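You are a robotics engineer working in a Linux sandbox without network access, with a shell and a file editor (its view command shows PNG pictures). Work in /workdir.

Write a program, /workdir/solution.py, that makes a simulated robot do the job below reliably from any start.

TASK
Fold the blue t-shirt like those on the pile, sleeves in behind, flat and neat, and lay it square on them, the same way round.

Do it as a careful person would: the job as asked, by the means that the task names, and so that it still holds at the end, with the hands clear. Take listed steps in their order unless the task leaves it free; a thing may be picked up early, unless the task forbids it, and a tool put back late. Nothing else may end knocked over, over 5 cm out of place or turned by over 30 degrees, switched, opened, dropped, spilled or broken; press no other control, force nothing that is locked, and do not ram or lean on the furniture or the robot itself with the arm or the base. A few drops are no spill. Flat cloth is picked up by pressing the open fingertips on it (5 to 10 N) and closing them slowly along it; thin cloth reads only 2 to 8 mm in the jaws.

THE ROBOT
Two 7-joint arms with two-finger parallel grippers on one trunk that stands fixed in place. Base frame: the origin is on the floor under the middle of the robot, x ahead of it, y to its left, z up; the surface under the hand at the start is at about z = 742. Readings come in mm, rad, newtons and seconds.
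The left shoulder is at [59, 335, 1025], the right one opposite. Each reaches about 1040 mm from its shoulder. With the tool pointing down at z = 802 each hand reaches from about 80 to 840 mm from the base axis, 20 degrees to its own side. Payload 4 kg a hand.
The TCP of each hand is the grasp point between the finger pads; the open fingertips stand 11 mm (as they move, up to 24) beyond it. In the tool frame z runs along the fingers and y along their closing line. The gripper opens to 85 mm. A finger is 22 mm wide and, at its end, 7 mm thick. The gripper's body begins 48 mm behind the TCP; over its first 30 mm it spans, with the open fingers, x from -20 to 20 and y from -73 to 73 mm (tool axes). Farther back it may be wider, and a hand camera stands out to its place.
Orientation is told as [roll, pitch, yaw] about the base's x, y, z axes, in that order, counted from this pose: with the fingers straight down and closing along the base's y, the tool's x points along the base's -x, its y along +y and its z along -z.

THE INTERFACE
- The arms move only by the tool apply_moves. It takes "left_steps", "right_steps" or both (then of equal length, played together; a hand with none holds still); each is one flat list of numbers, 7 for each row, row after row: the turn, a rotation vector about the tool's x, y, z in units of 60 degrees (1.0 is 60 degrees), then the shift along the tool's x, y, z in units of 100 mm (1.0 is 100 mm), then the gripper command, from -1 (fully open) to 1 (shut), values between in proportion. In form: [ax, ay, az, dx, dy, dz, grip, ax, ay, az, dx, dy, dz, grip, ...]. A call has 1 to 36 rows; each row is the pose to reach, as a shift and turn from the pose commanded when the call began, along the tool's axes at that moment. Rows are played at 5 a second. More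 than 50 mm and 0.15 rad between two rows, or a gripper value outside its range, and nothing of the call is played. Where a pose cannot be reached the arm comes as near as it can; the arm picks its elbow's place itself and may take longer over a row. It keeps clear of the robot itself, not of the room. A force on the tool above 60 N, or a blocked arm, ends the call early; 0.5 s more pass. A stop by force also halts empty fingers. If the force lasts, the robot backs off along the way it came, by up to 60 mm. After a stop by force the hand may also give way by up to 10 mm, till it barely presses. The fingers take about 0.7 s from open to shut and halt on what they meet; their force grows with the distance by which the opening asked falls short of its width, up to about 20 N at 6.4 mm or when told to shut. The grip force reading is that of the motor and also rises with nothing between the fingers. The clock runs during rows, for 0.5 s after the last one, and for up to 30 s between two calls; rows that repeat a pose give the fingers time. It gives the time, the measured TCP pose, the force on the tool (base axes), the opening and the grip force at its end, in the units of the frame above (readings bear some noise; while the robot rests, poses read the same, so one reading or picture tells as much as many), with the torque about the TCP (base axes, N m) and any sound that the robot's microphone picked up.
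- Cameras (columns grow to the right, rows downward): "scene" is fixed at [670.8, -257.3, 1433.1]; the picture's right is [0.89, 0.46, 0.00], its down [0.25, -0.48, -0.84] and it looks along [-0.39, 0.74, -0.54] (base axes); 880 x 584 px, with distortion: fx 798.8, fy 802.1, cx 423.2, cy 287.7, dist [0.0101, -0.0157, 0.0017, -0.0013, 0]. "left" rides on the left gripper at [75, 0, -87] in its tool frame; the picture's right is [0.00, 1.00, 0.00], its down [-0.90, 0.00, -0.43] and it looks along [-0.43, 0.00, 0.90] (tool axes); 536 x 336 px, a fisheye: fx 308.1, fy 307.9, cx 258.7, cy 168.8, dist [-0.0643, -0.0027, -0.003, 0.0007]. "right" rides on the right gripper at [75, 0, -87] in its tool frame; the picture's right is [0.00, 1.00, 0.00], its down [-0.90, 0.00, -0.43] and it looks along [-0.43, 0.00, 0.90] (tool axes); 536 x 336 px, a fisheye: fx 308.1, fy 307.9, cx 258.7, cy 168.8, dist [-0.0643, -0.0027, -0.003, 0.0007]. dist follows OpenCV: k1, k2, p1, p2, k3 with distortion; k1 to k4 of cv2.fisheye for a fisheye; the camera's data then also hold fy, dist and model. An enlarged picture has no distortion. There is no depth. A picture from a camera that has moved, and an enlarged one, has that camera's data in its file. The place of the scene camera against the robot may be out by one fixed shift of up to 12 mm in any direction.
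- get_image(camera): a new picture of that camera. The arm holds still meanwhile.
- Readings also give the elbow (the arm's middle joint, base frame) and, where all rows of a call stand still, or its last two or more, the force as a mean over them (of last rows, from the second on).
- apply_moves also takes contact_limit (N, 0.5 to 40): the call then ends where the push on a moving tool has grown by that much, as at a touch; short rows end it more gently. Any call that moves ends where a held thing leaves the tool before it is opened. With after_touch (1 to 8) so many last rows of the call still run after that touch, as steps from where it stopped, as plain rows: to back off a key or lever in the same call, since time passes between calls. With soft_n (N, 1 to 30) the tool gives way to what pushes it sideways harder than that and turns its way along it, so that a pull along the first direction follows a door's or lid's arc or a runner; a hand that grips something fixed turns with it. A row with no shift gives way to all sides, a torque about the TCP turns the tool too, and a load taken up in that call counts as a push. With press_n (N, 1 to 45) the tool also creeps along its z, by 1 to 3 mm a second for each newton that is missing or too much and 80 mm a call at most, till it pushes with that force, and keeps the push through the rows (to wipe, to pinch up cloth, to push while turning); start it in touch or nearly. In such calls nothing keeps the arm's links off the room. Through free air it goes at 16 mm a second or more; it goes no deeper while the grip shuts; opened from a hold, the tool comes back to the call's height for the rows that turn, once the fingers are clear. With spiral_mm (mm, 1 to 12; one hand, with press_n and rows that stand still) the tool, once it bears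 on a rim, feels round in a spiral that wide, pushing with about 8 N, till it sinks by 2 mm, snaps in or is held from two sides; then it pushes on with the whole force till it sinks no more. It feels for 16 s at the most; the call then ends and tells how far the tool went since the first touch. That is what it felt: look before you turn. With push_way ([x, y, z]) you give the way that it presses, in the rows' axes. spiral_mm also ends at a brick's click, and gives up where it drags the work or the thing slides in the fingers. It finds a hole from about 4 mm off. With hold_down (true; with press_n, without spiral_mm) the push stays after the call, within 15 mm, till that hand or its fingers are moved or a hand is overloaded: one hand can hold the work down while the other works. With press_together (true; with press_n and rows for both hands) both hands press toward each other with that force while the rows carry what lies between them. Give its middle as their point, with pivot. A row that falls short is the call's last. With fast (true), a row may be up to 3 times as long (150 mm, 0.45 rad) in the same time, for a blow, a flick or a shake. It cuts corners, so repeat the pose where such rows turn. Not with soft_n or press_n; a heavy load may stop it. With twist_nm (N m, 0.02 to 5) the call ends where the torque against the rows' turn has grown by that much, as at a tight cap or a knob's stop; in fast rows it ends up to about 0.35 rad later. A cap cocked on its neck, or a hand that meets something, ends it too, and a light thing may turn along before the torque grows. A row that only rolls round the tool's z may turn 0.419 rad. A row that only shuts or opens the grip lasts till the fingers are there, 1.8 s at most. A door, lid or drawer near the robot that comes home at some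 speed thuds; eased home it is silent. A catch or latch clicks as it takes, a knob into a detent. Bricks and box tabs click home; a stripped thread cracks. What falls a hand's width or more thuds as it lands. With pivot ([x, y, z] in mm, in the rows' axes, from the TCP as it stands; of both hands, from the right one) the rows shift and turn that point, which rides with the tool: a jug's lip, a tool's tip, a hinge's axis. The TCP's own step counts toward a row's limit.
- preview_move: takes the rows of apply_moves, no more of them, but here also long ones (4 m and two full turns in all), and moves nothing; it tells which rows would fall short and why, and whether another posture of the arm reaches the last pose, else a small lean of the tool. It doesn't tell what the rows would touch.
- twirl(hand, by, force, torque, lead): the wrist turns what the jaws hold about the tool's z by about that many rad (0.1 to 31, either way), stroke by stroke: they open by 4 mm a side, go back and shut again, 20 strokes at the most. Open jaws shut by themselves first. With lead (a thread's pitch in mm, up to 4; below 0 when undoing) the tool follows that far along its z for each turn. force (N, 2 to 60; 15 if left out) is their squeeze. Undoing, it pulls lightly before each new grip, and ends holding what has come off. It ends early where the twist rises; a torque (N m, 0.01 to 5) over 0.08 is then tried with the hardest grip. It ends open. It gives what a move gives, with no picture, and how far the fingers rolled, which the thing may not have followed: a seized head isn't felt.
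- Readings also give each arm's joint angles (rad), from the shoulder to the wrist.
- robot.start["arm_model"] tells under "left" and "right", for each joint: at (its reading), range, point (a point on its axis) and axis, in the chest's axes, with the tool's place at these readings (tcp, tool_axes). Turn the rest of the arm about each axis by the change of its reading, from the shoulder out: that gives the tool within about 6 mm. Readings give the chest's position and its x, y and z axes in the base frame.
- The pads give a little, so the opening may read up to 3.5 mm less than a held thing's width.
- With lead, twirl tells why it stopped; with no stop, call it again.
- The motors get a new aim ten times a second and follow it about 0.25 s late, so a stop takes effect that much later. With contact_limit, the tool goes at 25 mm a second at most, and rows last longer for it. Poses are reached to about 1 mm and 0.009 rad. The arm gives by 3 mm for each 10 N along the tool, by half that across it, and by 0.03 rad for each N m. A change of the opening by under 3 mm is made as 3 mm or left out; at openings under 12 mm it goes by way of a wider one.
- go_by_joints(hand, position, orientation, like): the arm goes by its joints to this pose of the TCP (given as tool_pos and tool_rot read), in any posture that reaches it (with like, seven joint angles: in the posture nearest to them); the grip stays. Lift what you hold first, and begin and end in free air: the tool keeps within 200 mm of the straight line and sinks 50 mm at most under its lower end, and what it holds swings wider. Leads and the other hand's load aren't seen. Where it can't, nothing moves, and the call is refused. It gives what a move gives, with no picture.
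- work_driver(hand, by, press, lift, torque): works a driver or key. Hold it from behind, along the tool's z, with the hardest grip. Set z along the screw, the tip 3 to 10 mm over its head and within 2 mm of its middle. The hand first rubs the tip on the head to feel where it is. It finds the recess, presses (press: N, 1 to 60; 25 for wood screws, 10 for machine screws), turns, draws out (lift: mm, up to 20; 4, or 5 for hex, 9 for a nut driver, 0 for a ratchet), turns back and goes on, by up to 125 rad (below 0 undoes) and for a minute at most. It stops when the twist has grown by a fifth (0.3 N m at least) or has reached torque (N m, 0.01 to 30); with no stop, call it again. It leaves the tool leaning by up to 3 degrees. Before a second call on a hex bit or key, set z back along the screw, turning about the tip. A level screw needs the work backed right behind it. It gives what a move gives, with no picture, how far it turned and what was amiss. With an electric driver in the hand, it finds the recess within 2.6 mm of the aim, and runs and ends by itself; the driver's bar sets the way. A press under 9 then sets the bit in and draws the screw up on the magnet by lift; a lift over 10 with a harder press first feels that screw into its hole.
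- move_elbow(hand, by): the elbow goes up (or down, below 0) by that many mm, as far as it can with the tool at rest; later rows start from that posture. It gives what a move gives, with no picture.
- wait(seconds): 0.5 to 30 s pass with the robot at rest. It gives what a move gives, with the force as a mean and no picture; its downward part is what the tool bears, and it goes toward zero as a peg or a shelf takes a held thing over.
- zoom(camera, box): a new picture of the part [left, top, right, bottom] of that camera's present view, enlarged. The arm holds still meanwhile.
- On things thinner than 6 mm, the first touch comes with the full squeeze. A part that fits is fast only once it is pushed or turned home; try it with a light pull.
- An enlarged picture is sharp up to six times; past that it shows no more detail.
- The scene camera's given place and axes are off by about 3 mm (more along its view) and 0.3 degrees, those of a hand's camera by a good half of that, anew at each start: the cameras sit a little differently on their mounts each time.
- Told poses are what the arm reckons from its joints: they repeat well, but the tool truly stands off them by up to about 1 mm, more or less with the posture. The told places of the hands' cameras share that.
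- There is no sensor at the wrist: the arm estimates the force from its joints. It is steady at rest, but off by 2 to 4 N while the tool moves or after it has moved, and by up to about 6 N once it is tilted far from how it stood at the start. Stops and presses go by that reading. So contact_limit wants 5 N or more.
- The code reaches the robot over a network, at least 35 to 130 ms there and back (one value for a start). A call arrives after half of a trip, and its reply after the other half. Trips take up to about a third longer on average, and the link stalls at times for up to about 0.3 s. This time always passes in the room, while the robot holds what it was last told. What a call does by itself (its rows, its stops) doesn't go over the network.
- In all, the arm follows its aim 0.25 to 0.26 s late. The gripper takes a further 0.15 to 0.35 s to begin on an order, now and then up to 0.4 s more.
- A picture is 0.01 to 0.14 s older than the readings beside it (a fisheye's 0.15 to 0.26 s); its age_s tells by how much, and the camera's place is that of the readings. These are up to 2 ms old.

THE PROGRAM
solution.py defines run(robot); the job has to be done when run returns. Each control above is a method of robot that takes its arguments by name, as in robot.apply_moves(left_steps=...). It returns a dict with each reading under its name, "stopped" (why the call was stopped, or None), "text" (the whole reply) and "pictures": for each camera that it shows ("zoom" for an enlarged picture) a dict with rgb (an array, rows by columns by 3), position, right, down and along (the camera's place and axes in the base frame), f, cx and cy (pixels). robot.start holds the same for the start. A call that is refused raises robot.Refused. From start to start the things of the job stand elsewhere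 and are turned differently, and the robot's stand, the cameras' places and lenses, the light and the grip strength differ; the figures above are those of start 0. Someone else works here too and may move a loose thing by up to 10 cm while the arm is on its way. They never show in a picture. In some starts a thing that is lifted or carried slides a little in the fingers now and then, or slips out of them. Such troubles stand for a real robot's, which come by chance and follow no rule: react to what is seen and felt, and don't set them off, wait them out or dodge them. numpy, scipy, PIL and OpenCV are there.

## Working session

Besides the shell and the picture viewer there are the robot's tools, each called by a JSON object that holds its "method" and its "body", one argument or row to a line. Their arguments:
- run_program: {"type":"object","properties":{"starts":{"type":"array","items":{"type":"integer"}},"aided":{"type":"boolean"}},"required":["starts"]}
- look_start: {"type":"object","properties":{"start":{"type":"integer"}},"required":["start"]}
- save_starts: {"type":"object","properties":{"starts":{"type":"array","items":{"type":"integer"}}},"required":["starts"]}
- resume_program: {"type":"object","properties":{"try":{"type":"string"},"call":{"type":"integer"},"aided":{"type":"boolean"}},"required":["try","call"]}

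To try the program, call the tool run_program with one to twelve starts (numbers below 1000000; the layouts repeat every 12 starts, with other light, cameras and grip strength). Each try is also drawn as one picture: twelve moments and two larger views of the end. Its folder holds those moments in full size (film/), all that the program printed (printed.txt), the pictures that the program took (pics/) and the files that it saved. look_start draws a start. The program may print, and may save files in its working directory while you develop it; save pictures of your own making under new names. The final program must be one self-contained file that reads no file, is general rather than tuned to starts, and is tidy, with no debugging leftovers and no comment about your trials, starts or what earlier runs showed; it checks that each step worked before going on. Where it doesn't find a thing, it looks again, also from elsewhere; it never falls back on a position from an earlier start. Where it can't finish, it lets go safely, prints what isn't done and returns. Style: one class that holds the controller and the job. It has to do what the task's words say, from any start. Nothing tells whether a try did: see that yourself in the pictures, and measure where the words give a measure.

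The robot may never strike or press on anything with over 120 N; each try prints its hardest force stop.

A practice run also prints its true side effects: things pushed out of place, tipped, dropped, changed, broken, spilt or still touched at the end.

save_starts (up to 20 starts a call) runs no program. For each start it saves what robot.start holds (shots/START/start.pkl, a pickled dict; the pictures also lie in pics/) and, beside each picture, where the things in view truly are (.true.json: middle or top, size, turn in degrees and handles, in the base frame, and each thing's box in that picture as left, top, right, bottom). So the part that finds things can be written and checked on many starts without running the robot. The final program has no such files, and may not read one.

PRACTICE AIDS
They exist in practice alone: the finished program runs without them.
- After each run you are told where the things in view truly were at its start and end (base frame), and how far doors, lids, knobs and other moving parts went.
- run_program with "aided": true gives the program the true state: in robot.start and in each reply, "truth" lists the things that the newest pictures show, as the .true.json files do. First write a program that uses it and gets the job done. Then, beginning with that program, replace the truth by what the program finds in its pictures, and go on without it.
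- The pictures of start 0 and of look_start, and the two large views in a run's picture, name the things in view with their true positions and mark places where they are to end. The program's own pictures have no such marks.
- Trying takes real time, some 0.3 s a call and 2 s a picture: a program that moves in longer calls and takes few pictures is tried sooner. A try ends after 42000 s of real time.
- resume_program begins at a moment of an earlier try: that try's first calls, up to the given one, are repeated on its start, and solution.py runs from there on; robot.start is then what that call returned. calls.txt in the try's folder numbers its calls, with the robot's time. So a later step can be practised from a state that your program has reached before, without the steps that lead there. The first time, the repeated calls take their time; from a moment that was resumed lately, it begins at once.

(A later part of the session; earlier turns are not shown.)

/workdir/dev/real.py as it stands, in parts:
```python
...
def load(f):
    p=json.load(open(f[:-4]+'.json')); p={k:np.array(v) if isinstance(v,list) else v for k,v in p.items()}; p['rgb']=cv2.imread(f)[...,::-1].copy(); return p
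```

```bash
cd /workdir; python3 -c "
import pickle,numpy as np;s=pickle.load(open('shots/0/start.pkl','rb'))
for h in ('left','right'):
  m=s['arm_model'][h]; print(m['range'], m['at']); print(np.round(m['point']).tolist()); print(np.round(m['axis'],2).tolist())"; cat runs/010_start117/pics/070_right.json | head -c 600; grep -h " mv" runs/010_start11*/log.txt | grep -c .; grep -h -B1 "751, .* 0\] F" runs/010_start110/log.txt | grep mv | cut -c1-130 | sed 's/^\[[0-9]* /[/' | head -30
```

```text
[[-3.05433, 3.05433], [-2.19911, 2.19911], [-3.05433, 3.05433], [0.03491, 2.53073], [-3.05433, 3.05433], [-2.04204, 2.04204], [-3.05433, 3.05433]] [-0.21241, 0.48817, 0.61662, 1.16274, -0.27471, 1.5701, -2.36963]
[[60.0, 330.0, -128.0], [59.0, 335.0, 0.0], [154.0, 362.0, 186.0], [255.0, 379.0, 370.0], [408.0, 520.0, 368.0], [484.0, 593.0, 368.0], [484.0, 593.0, 200.0]]
[[0.0, 0.0, -1.0], [-0.21, 0.98, 0.0], [0.46, 0.1, 0.88], [-0.67, 0.69, 0.27], [0.72, 0.7, -0.0], [-0.7, 0.72, 0.0], [-0.0, -0.0, -1.0]]
[[-3.05433, 3.05433], [-2.19911, 2.19911], [-3.05433, 3.05433], [0.03491, 2.53073], [-3.05433, 3.05433], [-2.04204, 2.04204], [-3.05433, 3.05433]] [0.86743, 0.36966, 0.06528, 1.24861, -0.02217, 1.52385, 2.33804]
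[[60.0, -330.0, -128.0], [64.0, -334.0, 0.0], [118.0, -280.0, 196.0], [163.0, -217.0, 392.0], [302.0, -63.0, 382.0], [376.0, 14.0, 377.0], [376.0, 14.0, 210.0]]
[[0.0, 0.0, 1.0], [-0.76, 0.65, 0.0], [-0.23, -0.28, -0.93], [-0.72, 0.69, -0.02], [-0.69, -0.72, 0.05], [-0.72, 0.69, -0.0], [-0.0, 0.0, 1.0]]
368
[t=52.6]   mv l[496, 264, 741, -73, 0, 0, 40] F-1,7 w40.7 r[447, -155, 1290, 0, 14, 0, 85] F-1,1 w85.1  
[t=59.4]   mv l[496, 264, 751, -73, 0, 0, 0] F-1,-1 w2.3  
[t=71.3]   mv r[434, 77, 741, 70, 0, 0, 40] F-1,5 w40.7  
[t=78.5]   mv r[434, 77, 751, 70, 0, 0, 0] F-1,-1 w3.4  
[t=99.9]   mv l[699, 401, 741, 2, 0, 0, 40] F-0,4 w40.3  
[t=107.1]   mv l[699, 401, 751, 2, 0, 0, 0] F-1,0 w4.6  
[t=129.4]   mv l[677, 145, 741, -37, 0, 0, 40] F-0,5 w40.3 r[213, -37, 741, 52, 0, 0, 40] F-2,7 w39.9  
[t=133.0]   mv l[677, 145, 751, -37, 0, 0, 0] F-2,-0 w4.2 r[213, -37, 751, 52, 0, 0, 0] F1,1 w4.6  
[t=184.8]   mv l[249, 547, 741, 93, 0, 0, 32] F0,4 w32.3 r[329, -46, 741, 95, 0, 0, 32] F-3,7 w32.7  
[t=191.0]   mv l[249, 547, 751, 93, 0, 0, 0] F0,-1 w4.6 r[329, -46, 751, 95, 0, 0, 0] F-0,-0 w2.3  
[t=211.3]   mv l[644, 568, 741, 88, 0, 0, 32] F-1,4 w31.9 r[632, -48, 741, 88, 0, 0, 32] F-2,6 w31.9  
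[t=217.6]   mv l[644, 568, 751, 88, 0, 0, 0] F0,-0 w2.3 r[632, -48, 751, 88, 0, 0, 0] F1,-1 w4.2  
[t=238.0]   mv l[569, 268, 741, 0, -3, 0, 36] F-1,5 w36.5  
[t=245.0]   mv l[569, 268, 751, 0, -3, 0, 0] F-2,-0 w5.7 r[432, 269, 757, 0, 23, 0, 0] F-0,0 w2.3  cat: runs/010_start117/pics/070_right.json: No such file or directory
```

```bash
cd /workdir; grep -n "def pinch" -A32 dev/core_v1.py | head -50; grep -n "def pinch\|def grab\|def quick" -A22 runs/006_start7/solution.py | head -40; sed -n 1,16p runs/008_start7/calls.txt; head -30 runs/008_start7/log.txt 2>/dev/null | cut -c1-170
```

```text
287:    def pinch(self, places, gap=40.0, over=70.0):
288-        """Presses the open fingertips on the cloth at these poses and shuts them along it."""
289-        if any(p is None for p in places.values()):
290-            raise Trouble("the cloth is out of reach")
291-        low = {h: p[2] - 0.5 for h, p in places.items()}
292-        self.move({h: pose(p[:2], p[2] + over, p[3], p[4:6], gap) for h, p in places.items()},
293-                  {**{h: pose(z=z + 9) for h, z in low.items()}, "speed": 250},
294-                  {**{h: pose(z=z) for h, z in low.items()}, "rows": 2})
295-        for _ in range(5):
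296-            push = {h: self.reading[h + "_wrist_force"][2] for h in places}
297-            wrong = {h: f for h, f in push.items() if not 4 < f < 15}
298-            if not wrong:
299-                break
300-            self.move({h: pose(z=self.pose[h][2] + np.clip(0.3 * (f - 8), -2, 8)) for h, f in wrong.items()})
301-        self.move({h: pose(gap=gap / 2) for h in places}, {h: pose(gap=0) for h in places},
302-                  {**{h: pose(z=self.pose[h][2] + 10) for h in places}, "rows": 2})
303-        if not all(self.holds(h) for h in places):
304-            raise Trouble("a pinch came up empty")
305-
306-    def let_go(self, hands, away=(0, 0)):
307-        """Opens the fingers, brushes by `away` over the pinched ridge and goes to the lookouts."""
308-        self.move({h: pose(gap=26) for h in hands},
309-                  {**{h: pose(self.pose[h][:2] + away, self.pose[h][2] + 2) for h in hands}, "speed": 100},
310-                  {h: pose(z=max(self.pose[h][2], TABLE + 150)) for h in hands},
311-                  {h: self.lookout(h) for h in HANDS})
312-
313-    # ------------------------------------------------------------------ seeing
314-
315-    def picture(self, hand):
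316-        return self.robot.get_image(camera=hand)["pictures"][hand]
317-
318-    def cloth_in(self, pictures, z=TABLE + 3):
319-        """The cells that every picture which shows them shows as cloth, and those showing the print."""
198:    def pinch(s, pts, width=45, press=2.0, over=80, rows=1):
199-        """pts: hand -> (xy, yaw of tool x)"""
200-        L = [{}, {"speed": 250}, {"n": 2}]; P = {}
201-        for h, (xy, yaw) in pts.items():
202-            p = np.array([xy[0], xy[1], TABLE + 1.5 - press]); R = aim_flat(h, p + [0, 0, 30], yaw)
203-            p[2] += 11 * np.hypot(*R[:2, 2]); P[h] = (p, R)
204-            q = p + (24.5 - ext(width)) * R[:, 2]
205-            L[0][h] = (q + [0, 0, over], R, width); L[1][h] = (q + [0, 0, 10],); L[2][h] = (q,)
206-        s.go(*L)
207-        L = []
208-        for i, w in enumerate(np.linspace(width, 0, rows + 1)[1:]):
209-            L.append({h: (p + (24.5 - ext(min(width, w + 15))) * R[:, 2], R, w) for h, (p, R) in P.items()})
210-        s.go(*L)
211-    def shirt(s, *cams):
212-        for cam in (*cams, "scene", "left", "right"):
213-            s.pic(cam)
214-            t = [t for t in s.truth if t["name"] == "blue t-shirt"]
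215-            if t: print("   truth", t[0]["own_corners"], t[0]["neck"], t[0]["lies_open"], t[0]["top_z"]); return t[0]
216-    def look_pose(s, h, xy, z=1300):
217-        return (np.array([xy[0], xy[1], z]), ori(180, 25))
218-def at(h, p, **k): return (np.array(p, float), aim(h, p, **k))
219-def hd(d): return np.degrees(np.arctan2(d[1], d[0]))
220-OTHER = {"left": "right", "right": "left"}
1 9.0 s go_by_joints
2 17.9 s wait
```

```bash
cd /workdir; ls; wc -l dev/*.py; cat dev/core.py | sed -n 1,420p
```

```text
dev
loc
ls_true.py
mk
mont.py
pics
runs
shots
sim
solution.py
start0
v
    97 dev/base.py
    26 dev/cam.py
   168 dev/cloth.py
   905 dev/core.py
   674 dev/core_v1.py
   905 dev/core_v2.py
    15 dev/e1.py
    64 dev/e2.py
   117 dev/e3.py
     7 dev/ed.py
    65 dev/hooks.py
   121 dev/jit.py
    11 dev/k1.py
    28 dev/kin.py
     5 dev/lg.py
    39 dev/mock.py
   970 dev/prog.py
     4 dev/real.py
    92 dev/rig.py
    13 dev/sheet.py
   220 dev/sim.py
   334 dev/sol_e3.py
     8 dev/strip.py
    18 dev/t1.py
    24 dev/tc.py
    16 dev/tops.py
    10 dev/tt.py
    15 dev/tv.py
    16 dev/tv2.py
  4987 total
"""Spreads the loose t-shirt, folds it like those on the pile and lays it on them.

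Lengths are in mm and angles in degrees, in the base frame. A hand's pose is the vector
[x, y, z of the fingertips, heading of its camera side, lean towards x, lean towards y, gap].
"""
import cv2
import numpy as np
from scipy.ndimage import binary_fill_holes, map_coordinates
from scipy.optimize import minimize
from scipy.spatial.distance import cdist
from scipy.spatial.transform import Rotation

TABLE = 742.0
HANDS = ("left", "right")
SIDE = {"left": 1, "right": -1}
OTHER = {"left": "right", "right": "left"}
DOWN = np.diag([-1.0, 1.0, -1.0])
UPPER_ARM, FOREARM, HAND = 421.0, 314.0, 334.0
OPEN = 85.0
LANE = 820.0
INSET = 55.0  # how far inside its long edges the folded strip is pinched
CORNERS = np.array([(1, 1), (1, -1), (-1, -1), (-1, 1)])

# The top view of the table: the place of its first cell and the size of a cell.
ORIGIN, CELL = np.array([100.0, -1400.0]), 2.5
GRID = ORIGIN + CELL * np.stack(np.mgrid[:440, :1120], -1)

# Half the outline of the spread shirt: from the hem towards the collar, and to one side.
HEM, ARMPIT, CUFF, SLEEVE, SHOULDER, COLLAR = np.array(
    [(0, 230), (372, 230), (385, 290), (536, 357), (595, 230), (640, 80)], float)
HALF = np.array([HEM, ARMPIT, CUFF, SLEEVE, SHOULDER, COLLAR, (620, 0)])
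EMBLEM = np.array([450.0, 0.0])
OUTLINE = np.vstack([HALF, HALF[-2::-1] * [1, -1]])


def unit(v):
    return np.asarray(v, float) / (np.linalg.norm(v) + 1e-9)


def way(angle):
    return np.array([np.cos(np.radians(angle)), np.sin(np.radians(angle))])


def bearing(v):
    return np.degrees(np.arctan2(v[1], v[0]))


def wrap(angle, period=360):
    return (angle + period / 2) % period - period / 2


def axes(angle):
    """Rows: the direction `angle` and the one to its left."""
    return np.array([way(angle), way(angle + 90)])


def pose(xy=None, z=None, heading=None, lean=None, gap=None):
    """A pose in which whatever is left out stays as it was."""
    xy, lean = ((None, None) if v is None else v for v in (xy, lean))
    return np.array([*xy, z, heading, *lean, gap], float)


def finger_length(gap):
    """How far the fingertips stand beyond the TCP."""
    return np.sqrt(57.15 ** 2 - (gap / 2 - 5) ** 2) - 32.4


def fingers_for(lean):
    """The direction of the fingers at one or more leans."""
    size = np.radians(np.linalg.norm(lean, axis=-1, keepdims=True))
    return np.concatenate([np.radians(lean) * np.sinc(size / np.pi), -np.cos(size)], -1)


def disc(radius):
    size = 2 * round(radius / CELL) + 1
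    return cv2.getStructuringElement(cv2.MORPH_ELLIPSE, (size, size))


def grown(mask, radius):
    change = cv2.dilate if radius > 0 else cv2.erode
    return change(mask.astype(np.uint8), disc(abs(radius))) > 0


def blobs(mask, least=2500):
    """The connected parts of a top view that cover `least` square mm, largest first."""
    count, labels, stats, _ = cv2.connectedComponentsWithStats(mask.astype(np.uint8))
    order = sorted(range(1, count), key=lambda i: -stats[i, cv2.CC_STAT_AREA])
    return [labels == i for i in order if stats[i, cv2.CC_STAT_AREA] * CELL ** 2 > least]


def area(mask):
    return mask.sum() * CELL ** 2


def rim(mask):
    found, _ = cv2.findContours(mask.astype(np.uint8), cv2.RETR_EXTERNAL, cv2.CHAIN_APPROX_NONE)
    return ORIGIN + CELL * max(found, key=len)[:, 0, ::-1]


def drawn(polygon):
    cells = np.round((polygon - ORIGIN) / CELL)[:, ::-1].astype(np.int32)
    return cv2.fillPoly(np.zeros(GRID.shape[:2], np.uint8), [cells], 1) > 0


def box(centre, angle, size):
    return drawn(centre + CORNERS * size / 2 @ axes(angle))


def depth_in(mask):
    """A function that tells how far points lie inside a shape; outside it is negative."""
    inside, outside = (cv2.distanceTransform(m.astype(np.uint8), cv2.DIST_L2, 5) for m in (mask, ~mask))
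    field = CELL * (inside - outside)
    return lambda points: map_coordinates(field, ((points - ORIGIN) / CELL).T, order=1, mode="nearest")


def descend(cost, start, step, rounds):
    simplex = np.vstack([start, start + np.diag(step)])
    return minimize(cost, start, method="Nelder-Mead",
                    options={"initial_simplex": simplex, "maxiter": rounds, "xatol": 0.2, "fatol": 1e-3})


def rectangle(mask, about):
    """Centre, angle (within 45 degrees of `about`) and size of the rectangle round a shape."""
    points = rim(mask)
    angle = about + wrap(cv2.minAreaRect(points.astype(np.float32))[2] - about, 90)
    local = points @ axes(angle).T
    return (local.min(0) + local.max(0)) / 2 @ axes(angle), angle, np.ptp(local, axis=0)


def corner(mask, point):
    """Where to pinch the corner of a shape at `point`, and the bearing of its inside."""
    points = GRID[mask]
    inward = unit(points[np.linalg.norm(points - point, axis=1) < 45].mean(0) - point)
    return point + 13 * inward, bearing(inward)


def top_view(picture, z):
    """A fisheye picture as seen from above at height z, and which cells of that it shows."""
    rgb = picture["rgb"]
    rays = np.dstack([GRID, np.full(GRID.shape[:2], z)]) - picture["position"]
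    x, y, depth = (rays.astype(np.float32) @ np.float32(picture[k]) for k in ("right", "down", "along"))
    radius = np.hypot(x, y) + 1e-6
    angle = np.arctan2(radius, depth)
    scale = angle * np.polyval(np.float32([*picture["dist"][::-1], 1]), angle ** 2) / radius
    column = np.float32(np.where(angle < 1.2, picture["cx"] + picture["f"] * x * scale, -9))
    row = np.float32(picture["cy"] + picture["fy"] * y * scale)
    fingers = (rgb.max(2) < 70) & ~is_blue(rgb)
    fingers[:int(0.58 * len(rgb))] = False
    fingers = cv2.morphologyEx(fingers.astype(np.uint8), cv2.MORPH_OPEN, np.ones((5, 5)))
    fingers = cv2.morphologyEx(fingers, cv2.MORPH_CLOSE, np.ones((11, 11)))
    clear = 255 - 255 * cv2.dilate(fingers, np.ones((9, 9)))
    return (cv2.remap(rgb, column, row, cv2.INTER_LINEAR).astype(np.float32),
            cv2.remap(clear, column, row, cv2.INTER_LINEAR) == 255)


def is_blue(rgb):
    red, _, blue = np.moveaxis(np.float32(rgb), -1, 0)
    return blue - red > 0.06 * (blue + red) + 4


def print_in(rgb, seen):
    """The yellow and the pale cells of a top view, judged against the table and the cloth in it."""
    red, green, blue = np.moveaxis(rgb, -1, 0)
    cloth = seen & is_blue(rgb)
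    bright = seen & ~cloth & (green > 90) & (green > 0.7 * red)
    if not cloth.any() or not bright.any():
        return cloth & False, cloth & False
    yellow = bright & (blue < 0.8 * np.median(blue[bright] / green[bright]) * green)
    return yellow, seen & ~yellow & (red > 1.4 * np.median(red[cloth]) + 30)


def read_print(ring, pale):
    """The middle of the ring and, from the line of text below it, the bearing of the collar; or None."""
    found = blobs(ring, 2300)
    if not found:
        return None
    centre = GRID[found[0]].mean(0)
    text = GRID[pale] - centre
    text = text[np.abs(np.linalg.norm(text, axis=1) - 85) < 40]
    for _ in range(2):
        if len(text) * CELL ** 2 < 1200:
            return None
        along, across = np.linalg.svd(text - text.mean(0), full_matrices=False)[2]
        text = text[np.abs(text @ across - np.median(text @ across)) < 22]
    if np.ptp(text @ along) < 140:
        return None
    return centre, bearing(-across * np.sign(text.mean(0) @ across))


class Trouble(Exception):
    """A step did not work out; the job goes on from a fresh look."""


class Folder:
    def __init__(self, robot):
        self.robot = robot
        self.reading = robot.start
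        chest = np.array(robot.start["chest position"])
        self.shoulder = {h: chest + [60, 330 * SIDE[h], 0] for h in HANDS}
        self.pose, self.frame = {}, {}
        self.table = np.ones(GRID.shape[:2], bool)
        self.near = 200.0
        self.middle = 0.0
        self.chance = np.random.default_rng(0)
        self.size, self.top = np.array([350.0, 275.0]), TABLE + 35

    # ------------------------------------------------------------------ moving

    def arm_line(self, hand, point, fingers):
        """Elbow and wrist of an arm with its fingertips at `point`, and whether it can stand so."""
        wrist = point - HAND * fingers - self.shoulder[hand]
        span, level = np.linalg.norm(wrist, axis=-1), np.hypot(wrist[..., 0], wrist[..., 1])
        bend = (span ** 2 + FOREARM ** 2 - UPPER_ARM ** 2) / (2 * span * FOREARM)
        rise = np.arctan2(wrist[..., 2], level) - np.arccos(np.clip(bend, -1, 1))
        forearm = np.stack([*(wrist[..., :2].T * np.cos(rise) / level), np.sin(rise)], -1)
        good = (span > 290) & (span < 712) & (level > 150) & (np.sum(forearm * fingers, axis=-1) > -0.28)
        wrist = wrist + self.shoulder[hand]
        return wrist - FOREARM * forearm, wrist, good

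    def lean_to_reach(self, hand, point, lean, towards, most=100):
        """The nearest lean to `lean`, changed in the direction `towards`, that reaches the point."""
        leans = lean + np.array(sorted(np.arange(-45.0, most), key=abs))[:, None] * towards
        good = self.arm_line(hand, point, fingers_for(leans))[2]
        return leans[np.argmax(good)] if good.any() else None

    def arm_points(self, hand, p):
        """Points along the middle of an arm, from its post to its hand and camera."""
        fingers = fingers_for(p[4:6])
        elbow, wrist, _ = self.arm_line(hand, p[:3], fingers)
        camera = p[:3] - 110 * fingers + [*(60 * way(p[3])), 0]
        joints = [self.shoulder[hand] - [0, 0, 280], self.shoulder[hand], elbow, wrist, p[:3] - 90 * fingers, camera]
        return np.vstack([np.linspace(a, b, 7) for a, b in zip(joints, joints[1:])])

    def outward(self, hand, xy):
        return unit(xy[:2] - self.shoulder[hand][:2])

    def tool_frame(self, hand, p):
        lean = self.lean_to_reach(hand, p[:3], p[4:6], self.outward(hand, p))
        if lean is None:
            raise Trouble(f"the {hand} hand cannot reach {np.round(p[:3])}")
        turn = (Rotation.from_rotvec([lean[1], -lean[0], 0], degrees=True)
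                * Rotation.from_euler("z", p[3] + 180, degrees=True)).as_matrix() @ DOWN
        return p[:3] - finger_length(p[6]) * turn[:, 2], turn

    def take_pose_from_reading(self, hand, gap):
        tcp = np.array(self.reading[hand + "_tool_pos"])
        turn = Rotation.from_euler("xyz", self.reading[hand + "_tool_rot"]).as_matrix() @ DOWN
        lean = unit(turn[:2, 2]) * np.degrees(np.arccos(np.clip(-turn[2, 2], -1, 1)))
        upright = Rotation.from_rotvec([-lean[1], lean[0], 0], degrees=True).as_matrix() @ turn
        out = bearing(self.outward(hand, tcp))
        heading = out + wrap(bearing(upright[:, 0]) - out)
        self.frame[hand] = tcp, turn
        self.pose[hand] = np.array([*(tcp + finger_length(gap) * turn[:, 2]), heading, *lean, gap])

    def rows_for(self, start, end, speed, least):
        """Tool frames and gaps, at even times, along the straight way between poses."""
        def at(share):
            poses = {h: start[h] + share * (end[h] - start[h]) for h in start}
            return {h: (*self.tool_frame(h, p), p[6]) for h, p in poses.items()}

        shares = np.linspace(0, 1, 13)
        samples = [at(share) for share in shares]
        effort = np.cumsum([0] + [
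            max(max(np.linalg.norm(a[h][0] - b[h][0]) / speed,
                    Rotation.from_matrix(a[h][1].T @ b[h][1]).magnitude() / 1.1, 1e-3) for h in a)
            for a, b in zip(samples, samples[1:])])
        count = max(least, int(np.ceil(5 * effort[-1] - 0.1)))
        return [at(s) for s in np.interp(np.arange(1, count + 1) / count * effort[-1], effort, shares)]

    def move(self, *legs, speed=400.0, **options):
        """Plays legs, each {hand: pose} with an optional "speed" and least number of "rows".

        Returns whether all of it was played.
        """
        now = {h: self.pose[h] for h in HANDS if any(h in leg for leg in legs)}
        rows = []
        for leg in legs:
            goal = {h: np.where(np.isnan(leg.get(h, pose())), p, leg.get(h, p)) for h, p in now.items()}
            rows += self.rows_for(now, goal, leg.get("speed", speed), leg.get("rows", 1))
            now = goal
        if all(np.allclose(now[h], self.pose[h]) for h in now) and len(rows) == 1:
            return True
        for first in range(0, len(rows), 36):
            steps = dict(options)
            for hand in now:
                tcps, turns, gaps = map(np.array, zip(*(row[hand] for row in rows[first:first + 36])))
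                tcp, turn = self.frame[hand]
                turned = Rotation.from_matrix([np.eye(3), *(turn.T @ turns)])
                if (np.linalg.norm(np.diff([tcp, *tcps], axis=0), axis=1).max() > 49
                        or (turned[:-1].inv() * turned[1:]).magnitude().max() > 0.145):
                    steps["fast"] = True
                steps[hand + "_steps"] = np.c_[turned[1:].as_rotvec(degrees=True) / 60, (tcps - tcp) @ turn / 100,
                                               np.clip(1 - 2 * gaps / OPEN, -1, 1)].ravel().tolist()
                self.frame[hand] = tcps[-1], turns[-1]
            self.reading = self.robot.apply_moves(**steps)
            if self.reading["stopped"] or any("reach" in key for key in self.reading):
                for hand in now:
                    self.take_pose_from_reading(hand, rows[first][hand][2])
                return False
        self.pose.update(now)
        return True

    def carry(self, hands, *legs, **options):
        """A move in which these hands must keep hold of the cloth."""
        if not self.move(*legs, **options):
            raise Trouble("a move with the shirt in hand was cut short")
        if not all(self.holds(h) for h in hands):
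            raise Trouble("the shirt slipped out of the fingers")

    def holds(self, hand):
        return self.reading[hand + "_width"] > 0.7

    def lookout(self, y, depth=330.0):
        """A pose whose camera sees, clear of the fingers, the table around `depth` behind its near edge."""
        x = self.near + depth
        stand = np.clip(x - 60, 325, 520)
        return pose((stand, y), 1290, 0, (12.5 + bearing((680, x - stand - 35)), 0), OPEN)

    def lookouts(self, shift=0.0):
        """A leg to poses from which the two hands between them see the table's whole depth."""
        y = self.middle + shift
        return {"left": self.lookout(y + 190, 205), "right": self.lookout(y - 190, 560)}

    def out_of_the_way(self, hand, y):
        """A leg that takes a hand, if it is free, to its own side of the place y."""
        idle = self.pose[hand][6] > 10 and SIDE[hand] * (self.pose[hand][1] - y) < 380
        return {hand: self.lookout(y + SIDE[hand] * 420)} if idle else {}

    def take_up_posture(self, hand):
        """Goes by the joints to the lookout, with the elbow up and the wrist in mid range."""
        tcp, turn = self.tool_frame(hand, self.lookouts()[hand])
        self.reading = self.robot.go_by_joints(
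            hand=hand, position=tcp.tolist(), like=[0.25, 0.2, 0.0, 0.9, 0.0, 1.7, 0.0],
            orientation=Rotation.from_matrix(turn @ DOWN).as_euler("xyz").tolist())
        self.take_pose_from_reading(hand, self.reading[hand + "_width"])

    def touching_poses(self, hand, xy, heading, z, give, turn):
        """Poses with both fingertips level at height z, closing across `heading`, each with its awkwardness."""
        out, sizes, found = bearing(self.outward(hand, xy)), np.arange(-48.0, 49, 4), []
        for skew in np.linspace(-give, give, 7) if give else (0,):
            for own in out + wrap(heading + skew + np.array([0, 180]) - out):
                twist = max(abs(own - out), abs(own + turn))
                if twist < 163:
                    good = self.arm_line(hand, np.array([*xy, z + 15]), fingers_for(sizes[:, None] * way(own)))[2]
                    found += sorted(((abs(size) + 25 * (skew / max(give, 1)) ** 2 + 0.3 * max(twist - 90, 0),
                                      pose(xy, z + 11 * np.sin(np.radians(abs(size))), own, size * way(own)))
                                     for size in sizes[good]), key=lambda f: f[0])[:7]
        return sorted(found, key=lambda f: f[0])[:70]

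    def touching(self, places, z=TABLE, give=70, turn=0.0):
        """The easiest poses in which hands touch their places, each (xy, heading), clear of each other.

        The headings may be off by `give`; `turn` is what the hands will turn by later. None if there are none.
        """
        choices = [self.touching_poses(h, *p, z, give, turn) for h, p in places.items()]
        if not all(choices):
            return None
        if len(places) == 1:
            return {h: choices[0][0][1] for h in places}
        first, second = (np.array([self.arm_points(h, p) for _, p in c]) for h, c in zip(places, choices))
        gaps = cdist(np.vstack(first), np.vstack(second)).reshape(*first.shape[:2], *second.shape[:2]).min(axis=(1, 3))
        cost = np.add.outer(*([c for c, _ in choice] for choice in choices)) + np.maximum(175 - gaps, 0)
        best = np.unravel_index(np.argmin(cost), cost.shape)
        return {h: c[i][1] for h, c, i in zip(places, choices, best)} if gaps[best] > 115 else None

    def pinch(self, places, gap=40.0, over=70.0):
        """Presses the open fingertips on the cloth at these poses and shuts them along it."""
        if places is None:
            raise Trouble("the cloth is out of reach")
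        low = {h: p[2] - 0.5 for h, p in places.items()}
        above = {h: pose(p[:2], p[2] + over, p[3], p[4:6], gap) for h, p in places.items()}
        for hand, p in places.items():
            above = {**self.out_of_the_way(OTHER[hand], p[1]), **above}
        if not self.move(above, {**{h: pose(z=z + 9) for h, z in low.items()}, "speed": 250},
                         {**{h: pose(z=z) for h, z in low.items()}, "rows": 2}):
            raise Trouble("the fingers did not get down to the cloth")
        for _ in range(8):
            push = {h: self.reading[h + "_wrist_force"][2] for h in places}
            wrong = {h: f for h, f in push.items() if not 4 < f < 15}
            if not wrong:
                break
            self.move({h: pose(z=self.pose[h][2] + np.clip(0.35 * (f - 8), -3, 8)) for h, f in wrong.items()})
        self.move({h: pose(gap=gap / 2) for h in places}, {h: pose(gap=0) for h in places},
                  {**{h: pose(z=self.pose[h][2] + 10) for h in places}, "rows": 2})
        if not all(self.holds(h) for h in places):
            raise Trouble("a pinch came up empty")

    def let_go(self, hands, away=(0, 0)):
        """Opens the fingers, brushes by `away` over the pinched ridge and goes to the lookouts."""
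        self.move({h: pose(gap=26) for h in hands},
                  {**{h: pose(self.pose[h][:2] + away, self.pose[h][2] + 2) for h in hands}, "speed": 100},
                  {h: pose(z=max(self.pose[h][2], TABLE + 150)) for h in hands},
                  self.lookouts())

    def recover(self):
        """Puts down whatever is held, well on the table, and brings the arms back to their usual posture."""
        for hand in HANDS:
            self.take_pose_from_reading(hand, self.pose[hand][6])
        holding = [h for h in HANDS if self.pose[h][6] < 10 and self.holds(h)]
        self.move({h: pose(z=max(self.pose[h][2], TABLE + 400), gap=None if h in holding else OPEN) for h in HANDS})
        if holding:
            shift = self.middle - np.mean([self.pose[h][1] for h in holding])
            self.move({**self.out_of_the_way(OTHER[holding[0]], self.middle),
                       **{h: pose((self.near + 300, self.pose[h][1] + shift), lean=(0, 0)) for h in holding}},
                      {h: pose(z=TABLE + 100) for h in holding}, {h: pose(gap=OPEN) for h in holding},
                      {h: pose(z=TABLE + 400) for h in holding})
        self.stand_back()

    def stand_back(self, shift=0.0):
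        """Goes to the lookouts, and unwinds an arm that has got twisted."""
        arrived = self.move(self.lookouts(shift))
        for hand in HANDS:
            if not arrived or (np.abs(self.reading[hand + "_joint angles"])[[0, 2, 4]] > (2.0, 1.3, 1.6)).any():
                self.take_up_posture(hand)

    # ------------------------------------------------------------------ seeing

    def pictures(self, hands=HANDS):
        """Pictures from the hands' cameras, once the arms have come to rest."""
        self.reading = self.robot.wait(seconds=0.5)
```

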